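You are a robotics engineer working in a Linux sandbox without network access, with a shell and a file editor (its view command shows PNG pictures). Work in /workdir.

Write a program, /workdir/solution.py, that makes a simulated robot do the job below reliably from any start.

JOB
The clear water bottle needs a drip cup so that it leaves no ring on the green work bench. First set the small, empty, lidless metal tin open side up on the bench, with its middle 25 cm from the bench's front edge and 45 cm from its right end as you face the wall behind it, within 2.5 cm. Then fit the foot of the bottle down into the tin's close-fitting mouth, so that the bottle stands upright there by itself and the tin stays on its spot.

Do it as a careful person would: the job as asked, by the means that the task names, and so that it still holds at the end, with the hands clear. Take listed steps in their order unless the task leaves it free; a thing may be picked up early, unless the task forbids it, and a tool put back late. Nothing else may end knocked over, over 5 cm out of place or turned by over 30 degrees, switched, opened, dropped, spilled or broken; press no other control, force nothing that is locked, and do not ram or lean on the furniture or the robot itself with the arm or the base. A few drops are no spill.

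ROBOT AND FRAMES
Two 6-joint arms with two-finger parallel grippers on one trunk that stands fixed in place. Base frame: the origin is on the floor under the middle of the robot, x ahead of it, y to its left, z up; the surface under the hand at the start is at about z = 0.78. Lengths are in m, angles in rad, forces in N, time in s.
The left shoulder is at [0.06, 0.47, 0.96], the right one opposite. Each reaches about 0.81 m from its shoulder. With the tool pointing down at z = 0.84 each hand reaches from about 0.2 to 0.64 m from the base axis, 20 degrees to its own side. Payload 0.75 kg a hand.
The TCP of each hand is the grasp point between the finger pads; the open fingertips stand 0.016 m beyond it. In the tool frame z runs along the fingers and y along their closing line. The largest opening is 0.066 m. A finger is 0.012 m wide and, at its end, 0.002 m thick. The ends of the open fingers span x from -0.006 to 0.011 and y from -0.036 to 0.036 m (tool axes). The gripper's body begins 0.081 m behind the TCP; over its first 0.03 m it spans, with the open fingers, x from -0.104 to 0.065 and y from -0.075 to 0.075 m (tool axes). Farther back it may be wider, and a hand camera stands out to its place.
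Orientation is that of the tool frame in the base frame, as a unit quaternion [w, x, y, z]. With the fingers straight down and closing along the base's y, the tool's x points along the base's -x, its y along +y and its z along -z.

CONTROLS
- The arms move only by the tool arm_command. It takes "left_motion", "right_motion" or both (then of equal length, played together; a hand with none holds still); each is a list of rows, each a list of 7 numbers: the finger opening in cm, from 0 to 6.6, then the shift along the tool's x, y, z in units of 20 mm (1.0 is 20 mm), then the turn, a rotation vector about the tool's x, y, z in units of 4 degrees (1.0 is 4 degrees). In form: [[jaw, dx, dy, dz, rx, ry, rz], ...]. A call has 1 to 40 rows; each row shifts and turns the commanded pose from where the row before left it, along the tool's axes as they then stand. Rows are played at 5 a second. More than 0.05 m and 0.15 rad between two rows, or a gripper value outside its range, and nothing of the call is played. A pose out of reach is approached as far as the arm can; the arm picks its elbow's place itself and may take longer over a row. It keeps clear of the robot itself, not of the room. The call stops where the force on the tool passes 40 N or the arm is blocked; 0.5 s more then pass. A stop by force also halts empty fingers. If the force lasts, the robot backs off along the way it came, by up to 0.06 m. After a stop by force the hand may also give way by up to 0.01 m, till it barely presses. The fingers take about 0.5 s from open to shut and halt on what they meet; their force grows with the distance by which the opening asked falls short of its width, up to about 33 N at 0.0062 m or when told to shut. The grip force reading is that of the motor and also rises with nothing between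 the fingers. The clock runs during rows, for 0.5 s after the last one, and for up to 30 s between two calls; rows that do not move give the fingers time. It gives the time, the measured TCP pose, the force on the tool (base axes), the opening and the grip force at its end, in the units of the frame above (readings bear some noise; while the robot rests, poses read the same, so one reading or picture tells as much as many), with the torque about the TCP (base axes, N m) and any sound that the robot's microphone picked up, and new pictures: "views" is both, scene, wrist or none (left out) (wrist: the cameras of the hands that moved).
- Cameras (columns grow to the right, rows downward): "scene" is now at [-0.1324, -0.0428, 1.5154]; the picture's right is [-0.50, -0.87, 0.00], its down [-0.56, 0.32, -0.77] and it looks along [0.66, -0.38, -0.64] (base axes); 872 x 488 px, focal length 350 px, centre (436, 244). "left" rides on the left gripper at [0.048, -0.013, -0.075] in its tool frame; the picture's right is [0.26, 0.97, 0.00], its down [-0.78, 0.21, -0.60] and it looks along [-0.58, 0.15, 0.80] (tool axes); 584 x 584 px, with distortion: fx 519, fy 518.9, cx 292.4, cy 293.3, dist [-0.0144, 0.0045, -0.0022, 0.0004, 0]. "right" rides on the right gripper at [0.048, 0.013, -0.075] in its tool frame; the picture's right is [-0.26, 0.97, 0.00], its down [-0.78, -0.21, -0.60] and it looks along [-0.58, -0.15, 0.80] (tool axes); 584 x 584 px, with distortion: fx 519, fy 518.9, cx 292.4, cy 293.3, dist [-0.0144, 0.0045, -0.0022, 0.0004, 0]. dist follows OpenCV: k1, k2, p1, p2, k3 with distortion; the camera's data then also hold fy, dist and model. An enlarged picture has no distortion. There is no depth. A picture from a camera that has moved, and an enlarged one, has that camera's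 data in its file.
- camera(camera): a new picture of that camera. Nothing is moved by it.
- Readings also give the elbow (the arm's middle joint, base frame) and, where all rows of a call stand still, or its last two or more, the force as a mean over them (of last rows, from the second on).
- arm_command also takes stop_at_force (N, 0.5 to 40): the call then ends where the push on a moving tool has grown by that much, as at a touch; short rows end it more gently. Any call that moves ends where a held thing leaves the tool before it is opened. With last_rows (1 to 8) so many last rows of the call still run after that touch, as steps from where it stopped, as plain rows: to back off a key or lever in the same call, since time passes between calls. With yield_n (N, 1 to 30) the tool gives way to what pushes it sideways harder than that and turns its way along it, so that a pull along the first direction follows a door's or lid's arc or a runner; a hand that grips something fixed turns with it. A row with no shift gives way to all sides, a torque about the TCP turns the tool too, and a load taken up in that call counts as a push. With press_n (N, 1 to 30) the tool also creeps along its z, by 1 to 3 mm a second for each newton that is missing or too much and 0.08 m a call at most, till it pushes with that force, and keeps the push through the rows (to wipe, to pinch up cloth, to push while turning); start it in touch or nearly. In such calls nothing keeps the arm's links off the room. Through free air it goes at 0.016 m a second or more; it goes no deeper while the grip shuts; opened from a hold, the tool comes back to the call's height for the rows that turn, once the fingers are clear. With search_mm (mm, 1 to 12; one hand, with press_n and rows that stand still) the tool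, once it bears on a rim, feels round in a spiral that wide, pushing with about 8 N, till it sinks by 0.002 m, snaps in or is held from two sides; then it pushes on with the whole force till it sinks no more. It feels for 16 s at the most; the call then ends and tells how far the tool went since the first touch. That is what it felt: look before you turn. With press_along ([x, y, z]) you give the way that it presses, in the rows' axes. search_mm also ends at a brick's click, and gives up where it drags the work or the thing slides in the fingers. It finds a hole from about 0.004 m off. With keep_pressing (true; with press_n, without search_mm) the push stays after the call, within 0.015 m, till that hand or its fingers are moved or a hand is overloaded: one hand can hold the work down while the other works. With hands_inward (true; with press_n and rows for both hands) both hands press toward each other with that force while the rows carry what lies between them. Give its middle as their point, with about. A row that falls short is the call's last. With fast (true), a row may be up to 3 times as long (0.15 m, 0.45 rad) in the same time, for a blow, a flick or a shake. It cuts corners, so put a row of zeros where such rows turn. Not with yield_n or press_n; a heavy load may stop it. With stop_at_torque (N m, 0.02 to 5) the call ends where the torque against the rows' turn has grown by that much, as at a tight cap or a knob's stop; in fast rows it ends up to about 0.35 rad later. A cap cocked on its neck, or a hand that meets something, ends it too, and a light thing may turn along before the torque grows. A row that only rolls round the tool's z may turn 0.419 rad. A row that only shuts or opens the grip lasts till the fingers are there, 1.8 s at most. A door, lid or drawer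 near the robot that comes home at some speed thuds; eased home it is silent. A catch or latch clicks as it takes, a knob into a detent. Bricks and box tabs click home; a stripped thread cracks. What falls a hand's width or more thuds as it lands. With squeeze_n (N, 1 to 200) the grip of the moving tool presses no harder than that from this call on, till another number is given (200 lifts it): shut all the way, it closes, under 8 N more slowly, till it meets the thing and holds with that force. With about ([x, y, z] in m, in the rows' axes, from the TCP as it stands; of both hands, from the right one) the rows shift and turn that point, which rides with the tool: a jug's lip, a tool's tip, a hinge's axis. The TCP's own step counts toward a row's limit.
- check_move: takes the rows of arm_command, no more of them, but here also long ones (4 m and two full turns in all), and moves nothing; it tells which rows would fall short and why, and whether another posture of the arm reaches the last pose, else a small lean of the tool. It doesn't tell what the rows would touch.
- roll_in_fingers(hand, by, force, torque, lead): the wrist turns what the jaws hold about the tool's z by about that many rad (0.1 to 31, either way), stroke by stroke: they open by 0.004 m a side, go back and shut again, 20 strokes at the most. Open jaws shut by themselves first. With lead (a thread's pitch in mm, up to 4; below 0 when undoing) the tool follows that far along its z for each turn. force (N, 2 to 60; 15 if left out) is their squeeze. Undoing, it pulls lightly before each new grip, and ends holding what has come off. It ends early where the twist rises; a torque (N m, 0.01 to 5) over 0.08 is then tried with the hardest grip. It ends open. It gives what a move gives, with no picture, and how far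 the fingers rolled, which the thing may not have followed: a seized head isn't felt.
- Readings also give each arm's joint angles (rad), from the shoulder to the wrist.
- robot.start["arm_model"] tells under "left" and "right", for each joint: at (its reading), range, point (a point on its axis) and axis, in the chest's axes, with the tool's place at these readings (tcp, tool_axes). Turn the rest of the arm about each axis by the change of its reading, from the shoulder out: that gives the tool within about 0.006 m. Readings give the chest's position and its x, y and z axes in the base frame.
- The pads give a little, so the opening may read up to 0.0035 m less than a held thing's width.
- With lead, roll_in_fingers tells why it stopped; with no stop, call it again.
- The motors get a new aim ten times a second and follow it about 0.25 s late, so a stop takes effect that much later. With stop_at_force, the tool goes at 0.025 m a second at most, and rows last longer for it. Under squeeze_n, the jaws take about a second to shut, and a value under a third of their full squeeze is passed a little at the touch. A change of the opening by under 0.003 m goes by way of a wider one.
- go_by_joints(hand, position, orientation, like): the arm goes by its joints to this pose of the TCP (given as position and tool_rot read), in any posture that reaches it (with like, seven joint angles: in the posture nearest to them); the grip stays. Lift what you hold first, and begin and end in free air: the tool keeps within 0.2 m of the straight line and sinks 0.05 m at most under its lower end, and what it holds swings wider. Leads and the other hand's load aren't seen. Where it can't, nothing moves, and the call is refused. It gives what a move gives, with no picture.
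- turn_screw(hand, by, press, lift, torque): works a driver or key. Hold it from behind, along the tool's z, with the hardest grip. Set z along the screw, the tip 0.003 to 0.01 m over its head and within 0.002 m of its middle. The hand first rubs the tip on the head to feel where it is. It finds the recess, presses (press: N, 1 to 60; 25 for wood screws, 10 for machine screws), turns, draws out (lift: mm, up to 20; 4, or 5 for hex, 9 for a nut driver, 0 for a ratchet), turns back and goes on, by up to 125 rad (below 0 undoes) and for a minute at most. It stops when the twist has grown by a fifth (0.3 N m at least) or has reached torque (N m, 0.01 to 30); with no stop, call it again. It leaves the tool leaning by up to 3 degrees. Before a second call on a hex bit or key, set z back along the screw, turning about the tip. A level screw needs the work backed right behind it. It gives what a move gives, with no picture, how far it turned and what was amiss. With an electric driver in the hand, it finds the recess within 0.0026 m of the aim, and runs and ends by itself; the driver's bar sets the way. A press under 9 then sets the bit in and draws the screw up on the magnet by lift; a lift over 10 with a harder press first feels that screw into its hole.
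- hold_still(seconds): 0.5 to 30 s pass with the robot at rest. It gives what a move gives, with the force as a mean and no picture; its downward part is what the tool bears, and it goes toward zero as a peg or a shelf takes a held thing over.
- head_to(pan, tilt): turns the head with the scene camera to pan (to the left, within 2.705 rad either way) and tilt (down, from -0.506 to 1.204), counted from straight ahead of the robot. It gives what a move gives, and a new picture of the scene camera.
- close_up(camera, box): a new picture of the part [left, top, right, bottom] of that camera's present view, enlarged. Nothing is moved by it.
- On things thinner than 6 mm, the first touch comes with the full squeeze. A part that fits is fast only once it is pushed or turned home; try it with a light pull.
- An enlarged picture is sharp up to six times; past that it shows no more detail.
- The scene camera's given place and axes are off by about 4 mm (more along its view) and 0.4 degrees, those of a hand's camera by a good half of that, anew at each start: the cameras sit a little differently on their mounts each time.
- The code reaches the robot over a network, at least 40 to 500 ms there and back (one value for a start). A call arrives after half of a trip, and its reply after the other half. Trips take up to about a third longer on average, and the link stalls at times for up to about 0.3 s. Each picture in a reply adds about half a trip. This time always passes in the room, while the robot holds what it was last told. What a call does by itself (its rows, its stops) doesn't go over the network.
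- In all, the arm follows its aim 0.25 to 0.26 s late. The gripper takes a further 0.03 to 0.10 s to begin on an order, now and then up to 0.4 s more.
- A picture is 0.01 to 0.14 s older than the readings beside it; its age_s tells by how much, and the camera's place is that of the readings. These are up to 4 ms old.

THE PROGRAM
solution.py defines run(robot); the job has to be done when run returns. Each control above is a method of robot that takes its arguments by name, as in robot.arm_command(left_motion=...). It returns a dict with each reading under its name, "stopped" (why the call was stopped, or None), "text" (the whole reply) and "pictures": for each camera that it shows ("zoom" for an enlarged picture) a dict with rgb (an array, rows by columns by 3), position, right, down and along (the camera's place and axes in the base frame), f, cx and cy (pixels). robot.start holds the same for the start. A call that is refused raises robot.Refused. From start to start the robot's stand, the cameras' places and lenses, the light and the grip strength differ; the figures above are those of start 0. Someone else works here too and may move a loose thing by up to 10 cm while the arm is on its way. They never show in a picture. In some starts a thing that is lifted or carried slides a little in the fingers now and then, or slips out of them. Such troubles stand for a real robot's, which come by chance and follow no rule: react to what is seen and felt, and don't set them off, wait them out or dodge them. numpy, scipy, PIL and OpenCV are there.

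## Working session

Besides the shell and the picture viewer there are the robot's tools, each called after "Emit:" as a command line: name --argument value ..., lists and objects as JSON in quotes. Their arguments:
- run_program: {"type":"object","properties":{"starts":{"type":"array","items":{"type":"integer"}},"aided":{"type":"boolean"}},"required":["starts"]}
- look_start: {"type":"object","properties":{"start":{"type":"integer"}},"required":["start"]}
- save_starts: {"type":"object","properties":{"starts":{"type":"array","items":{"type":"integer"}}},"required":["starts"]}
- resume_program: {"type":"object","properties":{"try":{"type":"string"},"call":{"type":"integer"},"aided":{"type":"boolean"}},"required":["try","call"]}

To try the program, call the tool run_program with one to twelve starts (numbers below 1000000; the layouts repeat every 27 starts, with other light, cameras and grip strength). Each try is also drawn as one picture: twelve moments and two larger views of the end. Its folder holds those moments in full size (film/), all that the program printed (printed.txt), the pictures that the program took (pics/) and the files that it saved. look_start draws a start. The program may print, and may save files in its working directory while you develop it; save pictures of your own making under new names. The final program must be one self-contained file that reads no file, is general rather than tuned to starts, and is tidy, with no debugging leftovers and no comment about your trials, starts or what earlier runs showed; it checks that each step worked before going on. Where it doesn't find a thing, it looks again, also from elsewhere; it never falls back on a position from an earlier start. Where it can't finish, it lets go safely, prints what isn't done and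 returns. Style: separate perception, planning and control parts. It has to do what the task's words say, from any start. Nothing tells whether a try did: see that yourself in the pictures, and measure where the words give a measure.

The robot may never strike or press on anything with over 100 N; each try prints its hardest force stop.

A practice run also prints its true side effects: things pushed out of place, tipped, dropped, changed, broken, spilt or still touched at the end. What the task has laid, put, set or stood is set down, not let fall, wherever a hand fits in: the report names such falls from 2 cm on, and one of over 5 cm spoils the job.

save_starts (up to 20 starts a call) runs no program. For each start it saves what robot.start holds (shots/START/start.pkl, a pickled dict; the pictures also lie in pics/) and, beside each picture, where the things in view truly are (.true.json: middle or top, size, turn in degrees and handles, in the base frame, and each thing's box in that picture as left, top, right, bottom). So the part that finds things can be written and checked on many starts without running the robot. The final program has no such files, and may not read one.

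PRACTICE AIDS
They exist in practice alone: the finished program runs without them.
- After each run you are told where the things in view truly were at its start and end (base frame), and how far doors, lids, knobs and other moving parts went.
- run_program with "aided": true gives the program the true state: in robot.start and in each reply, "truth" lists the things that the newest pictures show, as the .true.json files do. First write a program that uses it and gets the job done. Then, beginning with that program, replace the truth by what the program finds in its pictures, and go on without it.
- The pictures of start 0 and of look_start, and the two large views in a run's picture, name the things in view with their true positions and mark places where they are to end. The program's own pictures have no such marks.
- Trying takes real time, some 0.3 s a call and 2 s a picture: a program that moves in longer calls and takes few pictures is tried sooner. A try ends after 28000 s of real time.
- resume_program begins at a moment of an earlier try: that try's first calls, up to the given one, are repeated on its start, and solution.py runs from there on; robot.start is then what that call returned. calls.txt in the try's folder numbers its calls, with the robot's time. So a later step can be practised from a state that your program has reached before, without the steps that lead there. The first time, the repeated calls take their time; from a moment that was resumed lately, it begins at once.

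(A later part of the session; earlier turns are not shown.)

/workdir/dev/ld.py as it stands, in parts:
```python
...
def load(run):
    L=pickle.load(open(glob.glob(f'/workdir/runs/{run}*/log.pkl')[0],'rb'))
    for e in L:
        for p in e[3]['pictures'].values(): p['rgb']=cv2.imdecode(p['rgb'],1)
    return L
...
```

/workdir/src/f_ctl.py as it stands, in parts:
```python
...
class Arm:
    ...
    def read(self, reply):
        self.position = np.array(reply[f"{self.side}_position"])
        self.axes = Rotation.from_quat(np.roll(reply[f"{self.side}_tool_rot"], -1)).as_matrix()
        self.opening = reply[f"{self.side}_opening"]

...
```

```bash
cd /workdir; cat src/f_ctl.py dev/x3.py
```

```text
# ---------------------------------------------------------------- control

OPEN, SHUT = 6.6, 0.0
# About how far (rad) each joint's command has to lead before the joint overcomes its friction.
STICTION = np.array([0.003, 0.011, 0.008, 0.003, 0.002, 0.003])
# The joints' stiffness (N m per rad of lead).
STIFFNESS = np.array([200, 215, 230, 95, 95, 95])


class Setback(Exception):
    """A step did not come out as planned."""


class Arm:
    """Moves one arm, keeping track of the pose it was told and of the pose it has."""

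    def __init__(self, robot, side):
        self.robot, self.side = robot, side
        self.linkage = Linkage(robot.start, side)
        self.jaw = OPEN
        self.leads = np.array([-STICTION, STICTION])
        self.read(robot.start)
        self.told = (self.position, self.axes)

    def read(self, reply):
        self.position = np.array(reply[f"{self.side}_position"])
        self.axes = Rotation.from_quat(np.roll(reply[f"{self.side}_tool_rot"], -1)).as_matrix()
        self.opening = reply[f"{self.side}_opening"]

    @property
    def pose(self):
        return self.linkage.pose_at(self.position, self.axes)

    @property
    def aim(self):
        return self.linkage.pose_at(*self.told)

    def play(self, poses, **options):
        """Run one row for each pose. A call that is stopped or falls short is a setback."""
        rows, (position, axes) = [], self.told
        for pose in poses:
            next_axes = self.linkage.axes(pose)
            shift = axes.T @ (pose.position - position) / 0.02
            turn = Rotation.from_matrix(axes.T @ next_axes).as_rotvec(degrees=True) / 4
            rows.append([float(value) for value in (self.jaw, *shift, *turn)])
            position, axes = pose.position, next_axes
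        reply = self.robot.arm_command(**{f"{self.side}_motion": rows}, **options)
        self.read(reply)
        trouble = reply["stopped"] or ("out of reach" in reply["text"] and "out of reach")
        self.told = (self.position, self.axes) if trouble else (position, axes)
        if trouble:
            raise Setback(f"the {self.side} arm stopped: {trouble}")

    def move(self, pose, speed=0.15):
        """Go straight to a pose, easing in and out."""
        start = self.aim
        turn = Rotation.from_matrix(self.told[1].T @ self.linkage.axes(pose)).magnitude()
        count = int(np.clip(np.ceil(max(norm(pose.position - start.position) / (0.2 * speed), turn / 0.07)), 2, 38))
        shares = (1 - np.cos(np.linspace(0, np.pi, count + 1)[1:])) / 2
        self.play([start.toward(pose, share) for share in shares] + [pose])
        lead = self.linkage.joints(self.aim) - self.linkage.joints(self.pose)
        self.leads += lead - np.clip(lead, *self.leads)

    def nudge(self, pose, speed=0.04):
        """A short move that leads each joint by its load and friction, and learns these from the outcome."""
        wanted, before = self.linkage.joints(pose), self.linkage.joints(self.pose)
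        way, joint = (wanted > before).astype(int), np.arange(6)
        moving = np.abs(wanted - before) > 0.3 * STICTION.clip(max=0.005)
        aim = self.linkage.pose_of(np.where(moving, wanted + self.leads[way, joint], self.linkage.joints(self.aim)))
        start = self.aim
        count = int(np.clip(np.ceil(max(norm(aim.position - start.position) / (0.2 * speed),
                                        np.abs(wanted - before)[3:].max() / 0.04)), 2, 38))
        self.play([start.toward(aim, share) for share in np.linspace(0, 1, count + 1)[1:]] + [aim])
        self.leads[way, joint] += np.where(moving, wanted - self.linkage.joints(self.pose), 0)
        width = np.clip(self.leads[1] - self.leads[0], 0.5 * STICTION, 4 * STICTION)
        self.leads[1 - way, joint] = self.leads[way, joint] + np.where(way, -width, width)

    def glide(self, poses):
        """Follow closely spaced poses in one go, leading each joint by its load and friction."""
        before, aim, aims = self.linkage.joints(self.pose), self.linkage.joints(self.aim), []
        for pose in poses:
            wanted = self.linkage.joints(pose)
            moving = np.abs(wanted - before) > 0.1 * STICTION.clip(max=0.005)
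            aim = np.where(moving, wanted + np.where(wanted > before, *self.leads[::-1]), aim)
            before = np.where(moving, wanted, before)
            aims.append(self.linkage.pose_of(aim))
        self.play(aims)

    def press(self, poses, forces):
        """Follow the poses while pushing with these forces on what the hand holds."""
        linkage = self.linkage
        self.play([linkage.pose_of(linkage.joints(pose) + linkage.torques(pose, force) / STIFFNESS)
                   for pose, force in zip(poses, forces)])

    def settle(self, pose, tolerance=0.0015, tries=4):
        for _ in range(tries):
            self.nudge(pose)
            if norm(self.position - pose.position) < tolerance:
                break

    def grip(self, jaw, **options):
        self.jaw = jaw
        self.play([self.aim] * 3, **options)

    def look(self):
        return View(self.robot.camera(camera=self.side)["pictures"][self.side])


class Head:
    """Points the scene camera and takes enlarged pictures with it."""

    def __init__(self, robot):
        self.robot = robot
        self.view = View(robot.start["pictures"]["scene"])

    def face(self, point):
        way = point - self.view.origin
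        tilt = min(np.arctan2(-way[2], norm(way[:2])), 1.2)
        reply = self.robot.head_to(pan=float(np.arctan2(way[1], way[0])), tilt=float(tilt))
        self.view = View(reply["pictures"]["scene"])
        return self.view

    def zoom(self, points, margin):
        """An enlarged view that holds the points with a margin (m) around them."""
        points = np.atleast_2d(points)
        pixels, spare = self.view.project(points), margin * self.view.pixels_per_metre(points.mean(axis=0))
        low = np.clip(pixels.min(axis=0) - spare, 0, self.view.size - 40)
        high = np.clip(pixels.max(axis=0) + spare, low + 40, self.view.size)
        return View(self.robot.close_up(camera="scene", box=[int(v) for v in (*low, *high)])["pictures"]["zoom"])

OFFSET=np.array([0,0,0.])
def T(n):
    for t in REC.last.get('truth') or []:
        if n in t['name']: return t
def show(tag):
    note(tag,*[(n,T(n)['centre'],T(n)['tilt']) for n in ('used-up','water bottle','lid') if T(n)])
def scene_tin(H,near,reach=.12):
    v=H.zoom(near,reach+.04);r=find_rims(v,near,reach,.01,.45)
    return v.on_plane(v.project(r[0].centre),RIM_Z) if r else None
def run(robot):
    L,R,H=Arm(robot,'left'),Arm(robot,'right'),Head(robot)
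    for a in (L,R): a.move(a.linkage.rest_pose())
    bench=find_bench(H.face(np.array([.5,-.1,.8])))
    spot=at_height(bench.corner+.25*bench.back+.45*bench.left,RIM_Z)
    area=np.array([bench.corner+a*bench.back+b*bench.left for a in (0,.6) for b in (0,.9)])
    v=H.zoom(area,0.0);show('survey')
    tin=find_rims(v,spot,.45,.01,.3)[0];tin=scene_tin(H,v.on_plane(v.project(tin.centre),RIM_Z),.04)
    bot=find_standing_bottle(v,bench);note(spot,tin,bot)
    for k in range(4):
        lean=L.linkage.lean_for([tin+.03,spot+[.03,.02,0]],.45,.9);note('lean',lean)
        over=Pose(tin,lean)
        if k==0: L.move(L.linkage.drawn_back(over,.13))
        L.move(L.linkage.drawn_back(over,.06))
        v=L.look();show('hand');rims=find_rims(v,tin,.05,.1,.6)
        if rims and norm(rims[0].centre-tin)<.03:
            again=find_rims(L.look(),tin,.05,.1,.6)
            if again and norm(again[0].centre-rims[0].centre)<.002: break
        L.move(L.linkage.drawn_back(over,.13));tin=scene_tin(H,tin)
    rim=rims[0];err=turn_onto(rim.axis,UP)
    mouth=L.position+err@(rim.centre-L.position);note(rim,mouth)
    g=rim_grasp(L.linkage,mouth,lean,err);note(g)
    L.move(g.shifted(.025*UP));L.settle(g.shifted(.025*UP),.003)
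    rims=find_rims(L.look().correct(err,L.position,L.position),mouth,.02,.01,.3);show('above');note(rims[:1])
    L.jaw=3.0;L.settle(g);L.look();show('at rim');H.zoom(tin,.08)
    L.grip(SHUT);L.look();show('shut');g=L.pose
    L.settle(g.shifted(.015*UP),.004);L.look();show('lifted');H.zoom(tin,.08)
    p=rim_grasp(L.linkage,mouth+spot-tin,lean,err)
    L.move(L.aim.shifted(level(p.position-g.position)),.08);L.settle(p.shifted(.012*UP),.003);L.look();show('carried');H.zoom(spot,.08)
    L.settle(p);L.look();show('down')
    L.grip(2.0);L.move(L.aim.shifted(.06*UP),.08)
    L.jaw=OPEN
    L.move(watching_pose(L.linkage,spot));tin=scene_tin(H,spot,.04);show('released');note(bench.measures(tin))
    rim=find_rims(L.look(),tin,.06,.1)[0];werr=turn_onto(rim.axis,UP);wc=rim.centre;note(rim)
    for k in range(4):
        lean=R.linkage.lean_for([bot.cap+.04*UP,at_height(tin,bot.cap[2]+.04)],.85,1.5);note('lean',lean)
        c=Pose(bot.cap,lean)
        R.move(R.linkage.drawn_back(c,.07))
        b=find_cap(R.look(),bot);show('hand');note(b)
        if b and norm(b.cap-bot.cap)<.035:
            again=find_cap(R.look(),bot)
            if again and norm(again.cap-b.cap)<.002: break
        R.move(R.linkage.drawn_back(c,.15));bot=find_standing_bottle(H.zoom([bot.foot,bot.cap],.13),bench);note(bot)
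    for k,d in enumerate((.04,0)):
        err=turn_onto(b.axis,UP);cap=R.position+err@(b.cap-R.position);note(b,cap)
        g=cap_grasp(R.linkage,cap,lean,err);R.settle(R.linkage.drawn_back(g,d),.003 if d else .0015)
        b=find_cap(R.look(),bot)
    note(b and b.cap);show('at cap');H.zoom([bot.foot,bot.cap],.05)
    R.grip(SHUT);R.look();show('shut');g=R.pose
    R.settle(g.shifted(.03*UP),.003,6);R.look();show('lifted');H.zoom([bot.foot,bot.cap],.06)
    p=g.shifted(.03*UP+level(tin-bot.foot))
    R.move(R.aim.shifted(level(tin-bot.foot)),.06);R.settle(p,.003)
    b=Bottle(tin+.012*UP,UP)
    def measure(b,reach,hidden=-1):
        vs=[H.zoom([tin,tin+.2*UP],.06),L.look().correct(werr,wc,tin)];show('look')
        for v in vs:
            r=find_rims(v,tin,.02,.005,.3)[0];v.correct(np.eye(3),r.centre,tin);note(r)
        b=fit_bottle(vs,b,reach,cap=False,hidden=hidden);note('foot-tin',np.round(1e3*(b.foot-tin),1),'axis',b.axis,'seen',b.seen,'mid-tin',np.round(1e3*(b.point(.1065)-tin),1));return b
    for k in range(4):
        b=measure(b,.02)
        hold=Hold(R.axes.T@(b.foot-b.cap),R.axes.T@b.axis);mouth=R.position+tin-b.cap+OFFSET
        if norm(level(b.foot-tin-OFFSET))<.0012 and b.tilt<.02: break
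        R.settle(pose_for_bottle(R.linkage,hold,mouth+.008*UP,R.pose),.001);b=Bottle(tin+.008*UP,UP)
    for h in (.003,-.002,-.007,-.012,-.017,-.019):
        R.nudge(pose_for_bottle(R.linkage,hold,mouth+h*UP,R.pose));f=R.position+R.axes@hold.foot-mouth+OFFSET;note('pred',np.round(1e3*f,1))
        b=measure(Bottle(tin+f,R.axes@hold.axis),.005,-f[2]+.002)
    R.grip(OPEN);R.look();show('open');R.move(R.linkage.drawn_back(R.aim,.08),.08);R.move(R.linkage.rest_pose());measure(Bottle(tin-.017*UP,UP),.005,.02);H.zoom(tin,.07);show('end')
```

```bash
cd /workdir; cat dev/base.py dev/rec.py dev/x6.py dev/x9.py dev/state006.py dev/tr dev/calls.py dev/state.py
```

```text
def setup(robot):
    global L,R,H,tin0,out,side,S,rim,werr,srim
    L,R,H=resumed(robot);H.zoom(np.array([.47,-.08,.9]),.15);show('begin')
    R.leads=np.array([[-3,-39,-14,-13,-3,-3],[3,3,5,-1,3,3]])*1e-3
    tin0=rel()[2];out=R.linkage.outward(tin0);side=np.cross(UP,out);S={'A':R.axes,'d':out}
    fix(*rel()[:2])
    rim=find_rims(L.look(),tin0,.04,.1,.5)[0];werr=turn_onto(rim.axis,UP)
    srim=find_rims(H.zoom(tin0,.06),tin0,.03,.001,.2)[0];note(rim,srim)
def fix(f,ax): v=-.087*ax-.007*R.axes[:,2];S['hold']=Hold(R.axes.T@v,R.axes.T@ax);S['mouth']=R.position+v-f
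def force(): return [e[3] for e in REC.log if 'right_contact_force' in e[3]][-1]['right_contact_force']
def measure(tag):
    B=np.array([S['d'],np.cross(UP,S['d']),UP])
    vs=[H.zoom([srim.centre,srim.centre+.13*UP],.06).correct(np.eye(3),srim.centre,tin0),L.look().correct(werr,rim.centre,tin0)]
    f,ax,tin=rel();seen=[]
    for v in vs:
        r=(find_rims(v,tin,.01,.0002,.2)+[Rim(tin,UP,0)])[0];v.correct(np.eye(3),r.centre,tin);seen.append(r.seen)
    b=fit_bottle(vs,Bottle(tin+f,ax),.004,cap=False,height_doubt=.0001,hidden=.014);g=b.point(.004)-tin
    k=R.position+R.axes@S['hold'].foot-S['mouth']
    note(tag,'| h',np.round(1e3*f[2],1),'vis',np.round(1e3*B@g,1)[:2],'tilt',np.degrees(B@b.axis)[:2].round(1),'kin',np.round(1e3*B@k,1),'tin',np.round(1e3*B@(tin-tin0))[:2],T('used-up')['tilt'],T('used-up')['foot_top_z'],'yaw',T('used-up')['yaw'],T('water bottle')['yaw']-T('used-up')['yaw'],R.opening,force(),np.round(seen+[b.seen],1))
    return b.foot-tin,b.axis
def AX(t): return np.cos(np.radians(t))*UP+np.sin(np.radians(t))*S['d']
def P(a,h,t,c=0): return pose_for_bottle(R.linkage,S['hold'],S['mouth']+1e-3*(a*S['d']+h*UP+c*np.cross(UP,S['d'])),S['A'],AX(t))
def path(*pts):
    rows=[]
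    for a,b in zip(pts,pts[1:]): rows+=list(np.linspace(a[:3],b[:3],b[3]+1)[1:])
    return [P(*r) for r in rows]
def set_yaw(y):
    A=turn_onto(R.axes@S['hold'].axis,UP)@R.axes
    S['A']=Rotation.from_euler('z',y-(T('water bottle')['yaw']-T('used-up')['yaw']),degrees=True).as_matrix()@A
def quick(tag):
    B=np.array([S['d'],np.cross(UP,S['d']),UP]);f,ax,tin=rel();k=R.position+R.axes@S['hold'].foot-S['mouth']
    note(tag,'| true',np.round(1e3*B@f,1),'tilt',np.degrees(B@ax)[:2].round(1),'kin',np.round(1e3*B@k,1),'tin',np.round(1e3*B@(tin-tin0))[:2],T('used-up')['tilt'],'yaw',T('used-up')['yaw'],T('water bottle')['yaw']-T('used-up')['yaw'],R.opening,force());return f,ax
def here():
    B=np.array([S['d'],np.cross(UP,S['d']),UP]);return 1e3*B@(R.position+R.axes@S['hold'].foot-S['mouth'])
def Q(t,u,yaw=0,a=0,c=0,h=-4):
    e=np.cross(UP,S['d']);ax=unit(UP+np.radians(t)*S['d']+np.radians(u)*e)
    return pose_for_bottle(R.linkage,S['hold'],S['mouth']+1e-3*(a*S['d']+h*UP+c*e),Rotation.from_euler('z',yaw,degrees=True).as_matrix()@S['A'],ax),ax
def push(rows):
    q=[Q(*r[1:]) for r in rows];R.press([p for p,a in q],[-r[0]*a for r,(p,a) in zip(rows,q)]);TRACE.pop()


# ---- development recorder
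import pickle, traceback
np.set_printoptions(precision=4, suppress=True, linewidth=200)
class Rec:
    def __init__(s, robot):
        s.r = robot; s.start = robot.start; s.Refused = robot.Refused; s.log = [('start', '', {}, robot.start)]; s.last = robot.start
    def __getattr__(s, name):
        f = getattr(s.r, name)
        def call(**kw):
            r = f(**kw)
            s.log.append((name, '/'.join(x.name for x in traceback.extract_stack()[-6:-1]), kw, r)); s.last = r
            return r
        return call
    def dump(s):
        out = []
        for n, w, kw, r in s.log:
            r = dict(r)
            r['pictures'] = {k: {**p, 'rgb': cv2.imencode('.png', p['rgb'])[1]} for k, p in (r.get('pictures') or {}).items()}
            out.append((n, w, kw, r))
        pickle.dump(out, open('log.pkl', 'wb'))
TRACE = []
def note(*a): TRACE.append(f"#{len(REC.log)-1} " + ' '.join(str(x) for x in a))
_play = Arm.play
def play(self, poses, **o):
    before = self.linkage.joints(self.pose)
    try: _play(self, poses, **o)
    finally:
        r = REC.last; q = self.linkage.joints(self.pose)
        note(r['time'], self.side[0], '/'.join(x.name for x in traceback.extract_stack()[-3:-1]), self.position, 'lag', np.round(1e3*(self.position-poses[-1].position),1), 'dq', np.round(1e3*(q-before)).astype(int), 'lead', np.round(1e3*(self.linkage.joints(poses[-1])-q)).astype(int), 'open', self.opening, r[self.side+'_grasp_force'], 'F', r[self.side+'_contact_force'], r['stopped'] or '', *[l for l in r['text'].split('\n') if 'sound' in l or 'heard' in l or 'reach' in l])
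Arm.play = play
_nudge = Arm.nudge
def nudge(self, pose, *a, **k):
    _nudge(self, pose, *a, **k); TRACE[-1] += ' MISS %s' % np.round(1e3*(self.position-pose.position),1)
Arm.nudge = nudge
_run = run
def run(robot):
    global REC
    REC = Rec(robot)
    try: _run(REC)
    finally:
        REC.dump(); open('trace.txt', 'w').write('\n'.join(TRACE) + '\n')

def run(robot):
    setup(robot)
    for yaw,d in ((27,side),(18,-side),(0,side)):
        S['d']=d;note('=== yaw',yaw,d);t=7;F=18
        fix(*measure('up'));set_yaw(yaw)
        R.nudge(P(-3,16,t));fix(*measure('tilted'));set_yaw(yaw)
        for w in ((-2,9),(-2,4),(-2,0.5)):
            R.nudge(P(*w,t));TRACE.pop();fix(*measure(str(w)))
        for k in range(4):
            if here()[2]<-1.3: break
            R.nudge(P(-2,-2,t));TRACE.pop()
        h=here()[2];R.glide(path((-2,h,t),(3,h,t,8)));TRACE.pop();fix(*measure('dragged'))
        S['mouth']=S['mouth']+level(R.position+R.axes@S['hold'].foot-S['mouth'])
        push(np.linspace((-3,t,0),(F,t,0),8));quick('pressed')
        for amp in (4,6):
            push([(F,t,amp*np.sin(a)) for a in np.linspace(0,4*np.pi,33)]);quick('rock %d'%amp)
        for c0,c1 in ((t,4),(4,0),(0,0),(0,0)):
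            push([(F,c+4.5*np.sin(a),4.5*np.cos(a)) for a,c in zip(np.linspace(0,4*np.pi,36),np.linspace(c0,c1,36))]);f,ax=quick('circle %d'%c1)
        push([(F,r*np.sin(a),r*np.cos(a)) for a,r in zip(np.linspace(0,4*np.pi,36),np.linspace(4.5,0,36))]);f,ax=measure('spiral')
        push(np.linspace((F,0,0),(0,0,0),5))
        if f[2]<-.007: note('SEATED');break
        R.glide(path((0,-4,0),(0,20,0,12)));quick('lifted')
        if T('used-up')['centre'][2]>.795: note('STUCK');break

def run(robot):
    L,R,H=resumed(robot);H.zoom(np.array([.5,-.14,.9]),.2);show('begin')
    f,ax,tin=rel();foot=f+tin
    L.move(Pose(tin-.11*L.linkage.outward(tin)+.05*UP,.7))
    K=R.linkage;b=Bottle(foot+[0,-.005,-.006],UP);g=Pose(b.point(.09),1.35)
    R.move(K.drawn_back(g,.14).shifted(.03*UP))
    for d in (.12,.08,.05):
        R.settle(K.drawn_back(g,d),.003,2)
        n=fit_bottle([R.look()],b,.012,cap=False);note(n)
        if n.seen>.4:
            b=n;err=turn_onto(b.axis,UP);c=R.position+err@(b.foot-R.position)
            g=with_level_jaws(K,Pose(at_height(c,g.position[2]),1.35),err);note(g)
    H.zoom(np.array([.5,-.14,.9]),.2)
    for d in (.035,.025,.015,.005,-.005):
        R.nudge(K.drawn_back(g,d));R.look();note(T('water bottle'))
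    R.grip(SHUT);R.look();note(T('water bottle'));g=R.pose
    R.settle(g.shifted(.03*UP),.003,6);R.look();note(T('water bottle'))
    p=g.shifted(.035*UP+level(tin-foot))
    R.move(R.aim.shifted(level(tin-foot)),.06);R.settle(p,.003)
    L.look();R.look();H.zoom([tin,tin+.13*UP],.08);show('over')
MODEL= {'left': {'at': [1.05366, 0.29217, 0.0, 1.12382, 0.00122, 1.73852, 1.05278], 'range': [[-3.05433, 3.05433], [-1.81514, 1.22173], [0.0, 0.0], [0.03491, 3.10669], [-3.05433, 3.05433], [-1.8326, 2.19911], [-3.05433, 3.05433]], 'point': [[0.06, 0.47, -0.0481], [0.06, 0.47, 0.0], [0.06, 0.47, 0.0], [0.1309, 0.3453, 0.2701], [0.2286, 0.1736, 0.301], [0.2775, 0.0877, 0.3164], [0.2767, 0.0888, 0.2117]], 'axis': [[0.0, 0.0, -1.0], [0.8692, 0.4945, 0.0], [0.0, 0.0, 0.0], [0.8692, 0.4945, 0.0], [-0.4885, 0.8588, -0.1543], [0.8693, 0.4943, -0.0012], [0.0074, -0.0106, 0.9999]], 'slides': [False, False, False, False, False, False, False], 'tcp': [0.2761, 0.0898, 0.1167], 'tool_axes': [[-1.0, 0.0002, 0.0066], [0.0003, 0.9999, 0.0106], [-0.0066, 0.0106, -0.9999]]}, 'right': {'at': [0.71855, 0.17279, 0.0, 1.51303, 0.00017, 1.46695, 0.71576], 'range': [[-3.05433, 3.05433], [-1.81514, 1.22173], [0.0, 0.0], [0.03491, 3.10669], [-3.05433, 3.05433], [-1.8326, 2.19911], [-3.05433, 3.05433]], 'point': [[0.06, -0.47, -0.048], [0.06, -0.47, 0.0], [0.06, -0.47, 0.0], [0.143, -0.3974, 0.2853], [0.2925, -0.2666, 0.2624], [0.3673, -0.2012, 0.2509], [0.3664, -0.202, 0.1462]], 'axis': [[0.0, 0.0, 1.0], [-0.6583, 0.7527, 0.0], [0.0, 0.0, 0.0], [-0.6583, 0.7527, 0.0], [0.7478, 0.654, -0.1146], [-0.6583, 0.7528, 0.0002], [-0.0084, -0.0071, -0.9999]], 'slides': [False, False, False, False, False, False, False], 'tcp': [0.3657, -0.2027, 0.0512], 'tool_axes': [[-1.0, -0.0021, 0.0076], [-0.0021, 1.0, -0.0071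], [-0.0076, -0.0071, -0.9999]]}}
TOLD= {'left': ([0.420971164059165, 0.08256551872871931, 0.878], [[-0.405927234733816, 0.891426473836728, 0.20144955161124772], [0.8692052688582471, 0.4446705858141162, -0.21621810909539388], [-0.28232123669751735, 0.08733219254516054, -0.9553364891256041]], 6.6), 'right': ([0.4667642883238232, -0.08047197594078333, 0.9971165825071128], [[-0.4483956401186034, -0.7046623950104267, 0.5499020448959976], [-0.4687312172441292, 0.709212953082117, 0.526600449260519], [-0.7610731869560686, -0.021630909336222155, -0.6483052582370628]], 0.0)}

def resumed(robot):
    robot.start.setdefault('arm_model',MODEL);arms=[]
    for s in ('left','right'):
        a=Arm(robot,s);a.told=(np.array(TOLD[s][0]),np.array(TOLD[s][1]));a.jaw=TOLD[s][2];arms.append(a)
    robot.start['pictures']=robot.camera(camera='scene')['pictures']
    return (*arms,Head(robot))
def T(n):
    for t in REC.last.get('truth') or []:
        if n in t['name']: return t
def rel():
    mid=np.array(T('water bottle')['centre']);lid=np.array(T('lid')['centre']);ax=unit(lid-mid);tin=at_height(T('used-up')['centre'],RIM_Z)
    return mid-ax*.1065-tin,ax,tin
def show(tag):
    f,ax,tin=rel();note(tag,'TRUE foot-tin',np.round(1e3*f,1),'axis',ax[:2].round(3),'tin',T('used-up')['centre'],T('used-up')['tilt'],T('water bottle')['foot_top_z'])

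#!/bin/bash
sed -E "s/np.float64//g; s/array//g; s/([0-9]\.[0-9]{4})[0-9]+/\1/g; s/nudge\/nudge/N/; s/ +/ /g; s/\[ /[/g; s/ lag \[[^]]*\]//" /workdir/runs/$1*/trace.txt
exec(open('/workdir/dev/ld.py').read())
L=load(sys.argv[1])
for i,(n,w,kw,r) in enumerate(L):
    b,l,t=tr(r,'water bottle'),tr(r,'lid'),tr(r,'used-up')
    if n!='arm_command' and len(sys.argv)<3: continue
    print(i,n,w.split('/',3)[-1][-28:],r.get('right_position'),r.get('right_opening'),r.get('right_contact_force'),'|',b and (b['centre'],b['tilt'],b['yaw'],b['foot_top_z']),l and l['centre'],t and (t['centre'],t['tilt'],t['yaw'],t['foot_top_z']),(r.get('stopped') or '')[:60],[x for x in r['text'].split('\n') if 'sound' in x or 'heard' in x])
exec(open('/workdir/dev/ld.py').read())
L=load(sys.argv[1]);n=int(sys.argv[2])
class F: start=L[0][3]
told={};jaw={}
for s in ('left','right'):
    a=Arm(F,s);p,R=a.told;j=6.6
    for name,w,kw,r in L[1:n+1]:
        for row in kw.get(s+'_motion',[]):
            p=p+R@np.array(row[1:4])*.02;R=R@Rotation.from_rotvec(np.array(row[4:])*4,degrees=True).as_matrix();j=row[0]
        if s+'_motion' in kw and r['stopped']: a.read(r);p,R=a.position,a.axes
    told[s]=(p.tolist(),R.tolist(),j)
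print('MODEL=',L[0][3]['arm_model']);print('TOLD=',told)
print('''
def resumed(robot):
    robot.start.setdefault('arm_model',MODEL);arms=[]
    for s in ('left','right'):
        a=Arm(robot,s);a.told=(np.array(TOLD[s][0]),np.array(TOLD[s][1]));a.jaw=TOLD[s][2];arms.append(a)
    robot.start['pictures']=robot.camera(camera='scene')['pictures']
    return (*arms,Head(robot))
def T(n):
    for t in REC.last.get('truth') or []:
        if n in t['name']: return t
def rel():
    mid=np.array(T('water bottle')['centre']);lid=np.array(T('lid')['centre']);ax=unit(lid-mid);tin=at_height(T('used-up')['centre'],RIM_Z)
    return mid-ax*.1065-tin,ax,tin
def show(tag):
    f,ax,tin=rel();note(tag,'TRUE foot-tin',np.round(1e3*f,1),'axis',ax[:2].round(3),'tin',T('used-up')['centre'],T('used-up')['tilt'],T('water bottle')['foot_top_z'])
''')
```

```bash
cd /workdir; ls runs/027_start0 runs/027_start0/film; tail -80 runs/027_start0/solution.py | head -45; cat runs/027_start0/printed.txt | head -80
```

```text
runs/027_start0:
calls.txt
film
film.png
log.pkl
pics
printed.txt
solution.py
trace.txt

runs/027_start0/film:
00_76s.png
01_76s.png
02_87s.png
03_94s.png
04_99s.png
05_105s.png
06_124s.png
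07_131s.png
08_139s.png
09_147s.png
10_171s.png
11_176s.png
    A=turn_onto(R.axes@S['hold'].axis,UP)@R.axes
    S['A']=Rotation.from_euler('z',y-(T('water bottle')['yaw']-T('used-up')['yaw']),degrees=True).as_matrix()@A
def quick(tag):
    B=np.array([S['d'],np.cross(UP,S['d']),UP]);f,ax,tin=rel();k=R.position+R.axes@S['hold'].foot-S['mouth']
    note(tag,'| true',np.round(1e3*B@f,1),'tilt',np.degrees(B@ax)[:2].round(1),'kin',np.round(1e3*B@k,1),'tin',np.round(1e3*B@(tin-tin0))[:2],T('used-up')['tilt'],'yaw',T('used-up')['yaw'],T('water bottle')['yaw']-T('used-up')['yaw'],R.opening,force());return f,ax
def here():
    B=np.array([S['d'],np.cross(UP,S['d']),UP]);return 1e3*B@(R.position+R.axes@S['hold'].foot-S['mouth'])
def Q(t,u,yaw=0,a=0,c=0,h=-4):
    e=np.cross(UP,S['d']);ax=unit(UP+np.radians(t)*S['d']+np.radians(u)*e)
    return pose_for_bottle(R.linkage,S['hold'],S['mouth']+1e-3*(a*S['d']+h*UP+c*e),Rotation.from_euler('z',yaw,degrees=True).as_matrix()@S['A'],ax),ax
def push(rows):
    q=[Q(*r[1:]) for r in rows];R.press([p for p,a in q],[-r[0]*a for r,(p,a) in zip(rows,q)]);TRACE.pop()

def run(robot):
    setup(robot)
    for yaw,d in ((18,-side),(18,side),(0,-side),(0,side)):
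        S['d']=d;note('=== yaw',yaw,d);t=6
        fix(*measure('up'));set_yaw(yaw)
        R.nudge(P(-3,16,t));fix(*measure('tilted'));set_yaw(yaw)
        for w in ((-2,10),(-2,6),(-2,3),(-2,0.5)):
            R.nudge(P(*w,t));TRACE.pop();fix(*measure(str(w)))
        for k in range(4):
            if here()[2]<-1.3: break
            R.nudge(P(-2,-2,t));TRACE.pop()
        h=here()[2];R.glide(path((-2,h,t),(3,h,t,10)));TRACE.pop();fix(*measure('dragged'))
        S['mouth']=S['mouth']+level(R.position+R.axes@S['hold'].foot-S['mouth'])
        R.glide(path((0,h,t),(1,-9,t,10)));TRACE.pop();measure('down')
        push(np.linspace((0,t,0),(15,t,0),8));measure('pressed')
        push(np.linspace((15,t,0),(15,0,0),12));measure('upright')
        push(np.linspace((15,0,0),(15,-4,0),8));quick('over')
        push([(15,-4*np.cos(a),4*np.sin(a)) for a in np.linspace(0,2*np.pi,38)]);quick('wobble')
        push(np.linspace((15,-4,0),(15,0,0),8))
        push([(15,0,0,12*np.sin(a)) for a in np.linspace(0,2*np.pi,38)]);f,ax=measure('twisted')
        push(np.linspace((15,0,0),(0,0,0),5))
        if f[2]<-.009: note('SEATED');break
        R.glide(path((0,-4,0),(0,20,0,12)));quick('lifted')
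        if T('used-up')['centre'][2]>.795: note('STUCK');break


# ---- development recorder
import pickle, traceback
np.set_printoptions(precision=4, suppress=True, linewidth=200)
class Rec:
    def __init__(s, robot):
        s.r = robot; s.start = robot.start; s.Refused = robot.Refused; s.log = [('start', '', {}, robot.start)]; s.last = robot.start
```

```bash
cd /workdir; dev/tr 027 | cut -c1-220 | head -70; cat dev/ld.py; python3 - <<'E'
exec(open('/workdir/dev/ld.py').read())
L=load('027')
r=L[-2][3]
print(r['text'])
for t in r['truth']: print(t)
E
```

```text
#2 begin TRUE foot-tin [-1. -1. 1.5] axis [-0.019 0.01 ] tin [0.469, -0.077, 0.789] 0 [0.799, 1.014]
#3 78.7 l setup/move [0.4057 0.0102 0.8548] dq [-99 23 174 -618 2 -286] lead [-4 9 7 -8 -3 -2] open 0.0658 0.1 F [1.4, -2.7, 5.1] 
#4 80.8 r N [0.4712 -0.0817 1.0211] dq [-13 -14 -72 94 -23 6] lead [-6 -40 -12 -4 -4 2] open 0.0277 32.9 F [0.4, 1.7, -13.9] MISS [-0.5 1.2 0.3]
#6 === yaw 18 [0.693 -0.721 -0. ]
#8 up | h 26.5 vis [0.1 1.9] tilt [-0.6 -0.6] kin [-1.1 0.1 25.3] tin [0. 0.] 0 [0.78, 0.798] yaw -102.0 28.0 0.0277 [0.4, 1.7, -13.9] [0.6 0.9 0.7]
#9 83.6 r N [0.4874 -0.0973 1.0123] dq [-25 17 -3 0 42 188] lead [-5 4 -10 -4 -6 -1] open 0.0277 33.4 F [-3.8, -2.5, -1.5] MISS [1.8 -0.9 2.8]
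#11 tilted | h 19.2 vis [-0.5 2.2] tilt [5.7 -0.7] kin [-0.3 2. 18.8] tin [0. 0.] 0 [0.78, 0.798] yaw -102.0 18.0 0.0277 [-3.8, -2.5, -1.5] [0.6 0.7 0.8]
#14 (-2, 10) | h 8.3 vis [-1.8 -0.4] tilt [5.9 -0.1] kin [-2.2 -0.9 8.6] tin [0. 0.] 0 [0.78, 0.798] yaw -102.0 18.0 0.0277 [1.2, 1.4, 2.2] [0.6 0.6 0.7]
#17 (-2, 6) | h 5.3 vis [-0.6 0.7] tilt [6. -0.2] kin [-1.3 0.5 5.3] tin [0. 0.] 0 [0.78, 0.798] yaw -102.0 18.0 0.0277 [0.3, 1.8, 2.2] [0.6 0.6 0.8]
#20 (-2, 3) | h 1.4 vis [-2.7 -1.6] tilt [6.4 0.4] kin [-3.3 -2.1 1.8] tin [0. 0.] 0 [0.78, 0.798] yaw -102.0 17.0 0.0274 [-6.6, -7.2, -4.4] [0.6 0.6 0.7]
#23 (-2, 0.5) | h 1.1 vis [-0.8 0.6] tilt [5.5 -0.1] kin [-0.5 0. 0.6] tin [0. 0.] 0 [0.78, 0.798] yaw -102.0 18.0 0.0274 [0.1, -0.4, 1.7] [0.6 0.6 0.7]
#27 dragged | h -2.7 vis [-1. 0.3] tilt [6.2 0.1] kin [2. -0.5 -2.5] tin [4. -1.] 0 [0.78, 0.799] yaw -102.0 18.0 0.0274 [-12.5, -9.4, -5.2] [0.6 0.5 0.7]
#30 down | h -3.6 vis [-1.1 0.1] tilt [6.7 -0.1] kin [1. 4.4 -3.2] tin [4. 1.] 1 [0.779, 0.8] yaw -102.0 18.0 0.0274 [4.5, 3.3, 7.5] [0.6 0.4 0.7]
#33 pressed | h -3.5 vis [-1. 0.4] tilt [6.5 -1. ] kin [0.7 -1.5 -4.2] tin [3. 1.] 0 [0.779, 0.798] yaw -102.0 17.0 0.0274 [11.1, 5.4, 22.5] [0.6 0.5 0.7]
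#36 upright | h -4.5 vis [-1.6 0.6] tilt [1.4 -0.8] kin [4.2 -1.9 -3.9] tin [2. 1.] 1 [0.779, 0.799] yaw -102.0 18.0 0.0274 [4.2, 0.0, 17.3] [0.6 0.4 0.7]
#37 over | true [-0.6 0.8 -2.4] tilt [-1.9 -1.2] kin [8.2 -2.6 -1.5] tin [1. 1.] 2 yaw -101.0 17.0 0.0274 [0.0, -6.9, 16.6]
#38 wobble | true [-0.6 -0.7 -3.4] tilt [-2.7 -1.2] kin [5.5 -5.4 -2.3] tin [1. 1.] 2 yaw -103.0 19.0 0.0274 [-5.8, -10.0, 15.5]
#42 twisted | h -4.5 vis [0.2 0.7] tilt [-0.5 -0.4] kin [3.5 -3.1 -5.3] tin [2. -1.] 0 [0.779, 0.798] yaw -103.0 19.0 0.0274 [6.5, 8.6, 22.2] [0.6 0.4 0.7]
#44 128.7 r run/glide [0.4756 -0.0862 1.0152] dq [-4 -27 -46 67 -8 21] lead [-3 -38 -13 1 -3 -5] open 0.0274 32.9 F [0.7, 0.4, -13.0] 
#44 lifted | true [-3. 2.8 21.5] tilt [1.6 -0.7] kin [-0.3 0.5 20.6] tin [1. -1.] 0 yaw -103.0 18.0 0.0274 [0.7, 0.4, -13.0]
#44 === yaw 18 [-0.693 0.721 0. ]
#46 up | h 21.6 vis [2.2 -3.1] tilt [-1.3 0.9] kin [0.3 -0.5 20.6] tin [-1. 1.] 0 [0.78, 0.798] yaw -103.0 18.0 0.0274 [0.7, 0.4, -13.0] [0.6 0.8 0.7]
#47 131.1 r N [0.4609 -0.0724 1.0102] dq [87 18 -4 4 147 -20] lead [3 7 -14 -4 1 -7] open 0.0274 33.0 F [-6.9, -11.7, -5.3] MISS [-0.2 -1.3 1.6]
#49 tilted | h 16.8 vis [2.8 0.6] tilt [4.9 0.2] kin [-1.7 0.9 17.4] tin [-1. 1.] 0 [0.78, 0.798] yaw -103.0 18.0 0.0274 [-6.9, -11.7, -5.3] [0.6 0.6 0.7]
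#52 (-2, 10) | h 8.0 vis [-1.8 2.3] tilt [5.6 -0.6] kin [-3.8 1.5 8.6] tin [-1. 1.] 0 [0.78, 0.798] yaw -103.0 18.0 0.0274 [1.7, 1.1, 2.1] [0.6 0.6 0.6]
#55 (-2, 6) | h 6.0 vis [-0.7 0.1] tilt [5.9 -0.2] kin [-1.5 0. 6. ] tin [-1. 1.] 0 [0.78, 0.798] yaw -103.0 18.0 0.0274 [1.5, 0.8, 2.2] [0.6 0.6 0.7]
#58 (-2, 3) | h 3.1 vis [-1. -0.6] tilt [6.2 0.1] kin [-1.4 -0.9 3.2] tin [-1. 1.] 0 [0.78, 0.798] yaw -103.0 18.0 0.0274 [1.0, 0.8, 4.0] [0.6 0.5 0.7]
#61 (-2, 0.5) | h -1.0 vis [-1.3 -0.5] tilt [5.8 0.2] kin [-2. -0.8 -1.4] tin [-1. 1.] 0 [0.78, 0.798] yaw -103.0 19.0 0.0272 [-3.0, -1.3, -2.5] [0.6 0.4 0.7]
#65 dragged | h -2.0 vis [-1. -0.5] tilt [6. 0.] kin [3. -0.7 -1.8] tin [4. 0.] 1 [0.78, 0.799] yaw -103.0 18.0 0.0272 [-7.1, -12.5, -1.7] [0.6 0.3 0.7]
#68 down | h -2.9 vis [-1.7 -0.7] tilt [6.4 0.4] kin [0.3 -2.7 -3.1] tin [5. -1.] 0 [0.78, 0.799] yaw -103.0 18.0 0.0272 [0.1, -0.6, 6.4] [0.6 0.3 0.7]
#71 pressed | h -4.8 vis [-1.9 -0.6] tilt [6.5 1.2] kin [-0.1 3. -4.7] tin [5. -2.] 1 [0.779, 0.799] yaw -103.0 19.0 0.0274 [1.9, 6.6, 19.1] [0.6 0.3 0.6]
#74 upright | h -3.4 vis [-0.7 -0.9] tilt [3. 1.8] kin [2.4 4.9 -4.2] tin [2. -2.] 4 [0.778, 0.804] yaw -102.0 19.0 0.0274 [0.2, 7.3, 21.0] [0.3 0.2 0.7]
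#75 over | true [-0.6 0.6 -1.4] tilt [-2. 1.1] kin [4.2 4.7 -2.8] tin [0. -3.] 7 yaw -102.0 18.0 0.0274 [-1.2, 2.9, 20.5]
#76 wobble | true [0.1 -0. -5.4] tilt [-2.4 0.7] kin [3. 4.2 -6.5] tin [-2. -2.] 3 yaw -103.0 19.0 0.0272 [8.8, 10.8, 22.4]
#80 twisted | h -7.5 vis [-0.5 -0.5] tilt [1. -0.6] kin [-2.1 6.5 -8.6] tin [-2. 5.] 1 [0.779, 0.799] yaw -104.0 19.0 0.0272 [5.2, 8.5, 20.0] [0.5 0.2 0.7]
#82 176.4 r run/glide [0.4747 -0.0837 1.0123] dq [-1 -24 -50 62 -4 9] lead [1 -41 -13 2 0 -5] open 0.0272 33.3 F [1.6, 0.5, -13.5] 
#82 lifted | true [0. 0. 19.5] tilt [0. 0.] kin [0.8 0.3 17.7] tin [-1. -1.] 1 yaw -104.0 19.0 0.0272 [1.6, 0.5, -13.5]
#82 STUCK
import glob,pickle,json,time,sys
for _f in sorted(glob.glob('/workdir/src/*.py')): exec(compile(open(_f).read(),_f,'exec'))
np.set_printoptions(precision=4, suppress=True, linewidth=170)
def shot(s):
    d=pickle.load(open(f'/workdir/shots/{s}/start.pkl','rb'));T={}
    for c in ['scene','left','right']:
        for t in json.load(open(f'/workdir/shots/{s}/pics/000_{c}.true.json'))['things']: T[t['name']]=t
    return d,T
def tr(r,n):
    for t in r.get('truth') or []:
        if n in t['name']: return t
def dots(im,px,col=(0,0,255),r=1):
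    for p in px: cv2.circle(im,(int(round(p[0]*8)),int(round(p[1]*8))),int(r*8),col,-1,cv2.LINE_AA,3)
def bgr(v): return v.rgb[:,:,::-1].astype(np.uint8).copy()
def load(run):
    L=pickle.load(open(glob.glob(f'/workdir/runs/{run}*/log.pkl')[0],'rb'))
    for e in L:
        for p in e[3]['pictures'].values(): p['rgb']=cv2.imdecode(p['rgb'],1)
    return L
def pic(L,i): return View(list(L[i][3]['pictures'].values())[0])
time: 173.4
left_position: [0.4031, 0.0115, 0.8465]
left_tool_rot: [0.305, 0.421, 0.84, -0.153]
left_contact_force: [-0.9, 0.3, -0.1]
left_moment: [0.0, 0.0, -0.01]
left_opening: 0.0658
left_grasp_force: 0.1
left_joint angles: [0.929, 0.552, 0.0, 1.681, 0.012, 0.213, -0.012]
left_elbow: [0.185, 0.3038, 1.1841]
right_position: [0.4732, -0.0856, 0.986]
right_tool_rot: [0.38, -0.27, 0.879, 0.1]
right_contact_force: [-3.7, -1.6, -0.6]
right_moment: [-0.55, 0.14, -0.16]
right_opening: 0.0272
right_grasp_force: 33.5
right_joint angles: [0.813, 0.291, 0.0, 1.642, -0.431, 0.456, 0.531]
right_elbow: [0.1581, -0.366, 1.2301]
right joints allow a turn about the tool's z of: [2.443, -3.491]
chest position: [-0.0, 0.0, 0.96]
chest axes: [[1.0, 0.0, 0.0], [0.0, 1.0, 0.0], [0.0, 0.0, 1.0]]
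head pan, tilt: [-0.091, 0.846]
{'name': 'used-up polish tin', 'centre': [0.467, -0.082, 0.789], 'size': [0.071, 0.071, 0.018], 'yaw': -104.0, 'tilt': 0, 'foot_top_z': [0.78, 0.799]}
{'name': 'green work bench', 'top': [0.49, 0.32, 0.78], 'size': [1.66, 0.51], 'yaw': -90.0}
{'name': 'water bottle', 'centre': [0.468, -0.08, 0.897], 'size': [0.064, 0.064, 0.213], 'yaw': -85.0, 'tilt': 1, 'foot_top_z': [0.79, 1.004]}
{'name': 'lid', 'centre': [0.468, -0.079, 1.001], 'size': [0.032, 0.032, 0.013], 'yaw': -85.0, 'tilt': 1, 'foot_top_z': [0.994, 1.008]}
{'name': 'right bench drawer', 'centre': [0.406, -0.187, 0.662], 'handles': [[0.219, -0.187, 0.677]], 'moves': 'slides', 'axis': [-1.0, 0.0, 0.0], 'now': 0.0, 'shut_open': [0.0, 0.33]}
{'name': 'right small cupboard door', 'centre': [0.774, -0.119, 1.002], 'handles': [[0.734, -0.03, 0.98]], 'moves': 'turns', 'axis': [0.0, 0.0, 1.0], 'pivot': [0.774, -0.25, 0.0], 'now': 0.0, 'shut_open': [0.0, 112.0]}
{'name': 'middle bench drawer', 'centre': [0.406, 0.32, 0.662], 'handles': [[0.219, 0.32, 0.677]], 'moves': 'slides', 'axis': [-1.0, 0.0, 0.0], 'now': 0.0, 'shut_open': [0.0, 0.33]}
{'name': 'sole brush', 'centre': [0.55, -0.38, 0.797], 'size': [0.095, 0.036, 0.034], 'yaw': -70.0, 'tilt': 0, 'foot_top_z': [0.78, 0.814]}
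{'name': 'left small cupboard door', 'centre': [0.774, 0.159, 1.002], 'handles': [[0.734, 0.07, 0.98]], 'moves': 'turns', 'axis': [0.0, 0.0, -1.0], 'pivot': [0.774, 0.29, 0.0], 'now': 0.0, 'shut_open': [0.0, 112.0]}
```

View /workdir/runs/027_start0/film.png

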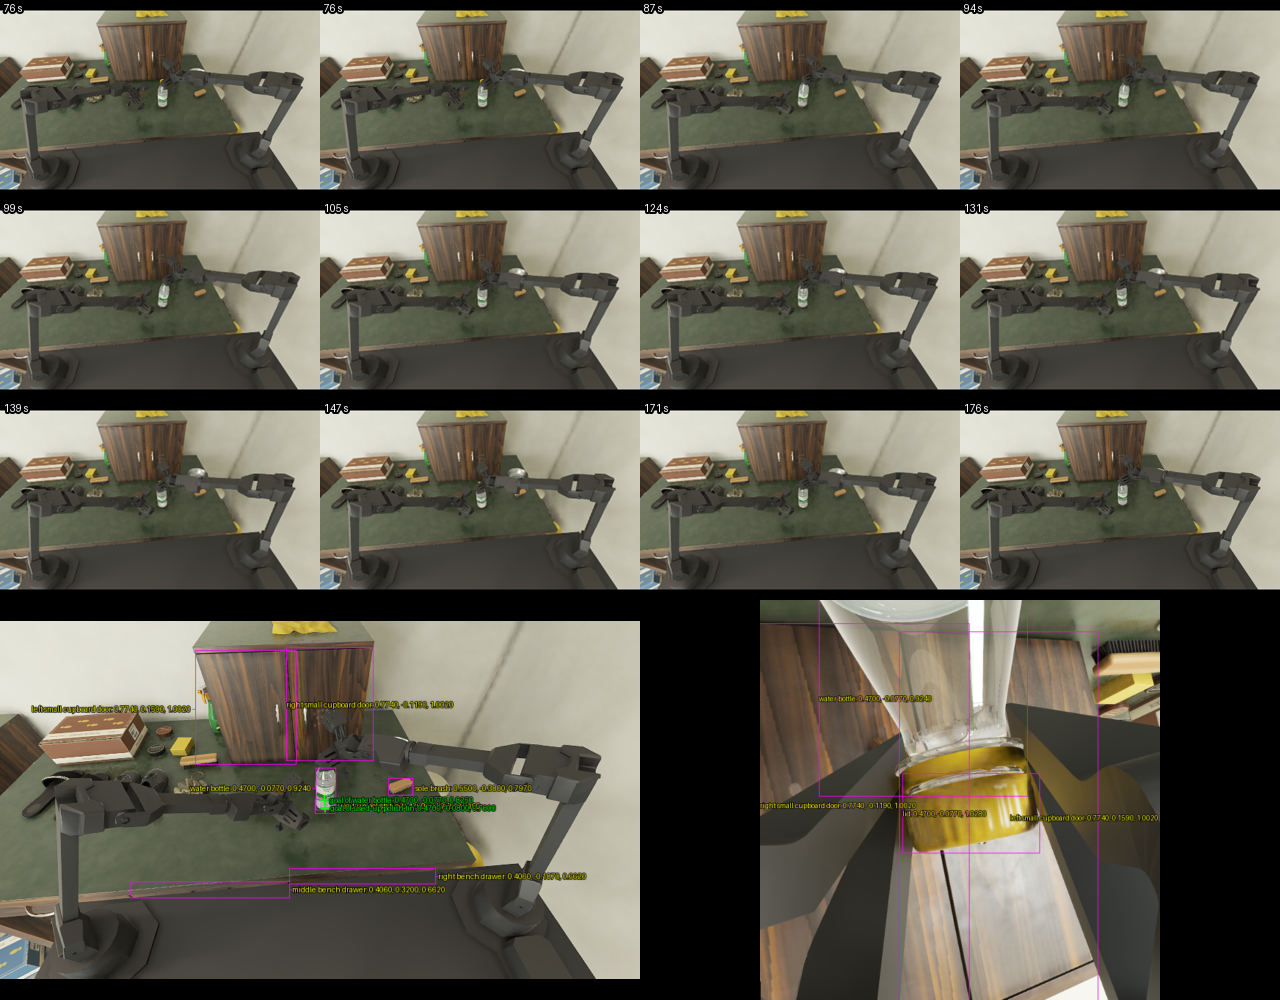

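```bash
cd /workdir; grep -n "^def setup" -A16 runs/027_start0/solution.py; cp dev/base.py dev/base_body.py; python3 -c "import mujoco" 2>&1; nproc
```

```text
695:def setup(robot):
696-    global L,R,H,tin0,out,side,S,rim,werr,srim
697-    L,R,H=resumed(robot);H.zoom(np.array([.47,-.08,.9]),.15);show('begin')
698-    R.leads=np.array([[-3,-39,-16,-12,-2,-3],[3,2,3,0,2,3]])*1e-3
699-    tin0=rel()[2];out=R.linkage.outward(tin0);side=np.cross(UP,out);S={'A':R.axes,'d':out}
700-    L.move(Pose(tin0-.11*L.linkage.outward(tin0)+.05*UP,.7))
701-    fix(*rel()[:2]);R.nudge(P(0,25,0))
702-    rim=find_rims(L.look(),tin0,.04,.1,.5)[0];werr=turn_onto(rim.axis,UP)
703-    srim=find_rims(H.zoom(tin0,.06),tin0,.03,.001,.3)[0]
704-def fix(f,ax): S['hold']=Hold(R.axes.T@(-CAP_MIDDLE*ax),R.axes.T@ax);S['mouth']=R.position-CAP_MIDDLE*ax-f
705-def force(): return [e[3] for e in REC.log if 'right_contact_force' in e[3]][-1]['right_contact_force']
706-def measure(tag):
707-    B=np.array([S['d'],np.cross(UP,S['d']),UP])
708-    vs=[H.zoom([srim.centre,srim.centre+.13*UP],.06).correct(np.eye(3),srim.centre,tin0),L.look().correct(werr,rim.centre,tin0)]
709-    f,ax,tin=rel();seen=[]
710-    for v in vs:
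711-        r=(find_rims(v,tin,.01,.0002,.2)+[Rim(tin,UP,0)])[0];v.correct(np.eye(3),r.centre,tin);seen.append(r.seen)
2
```

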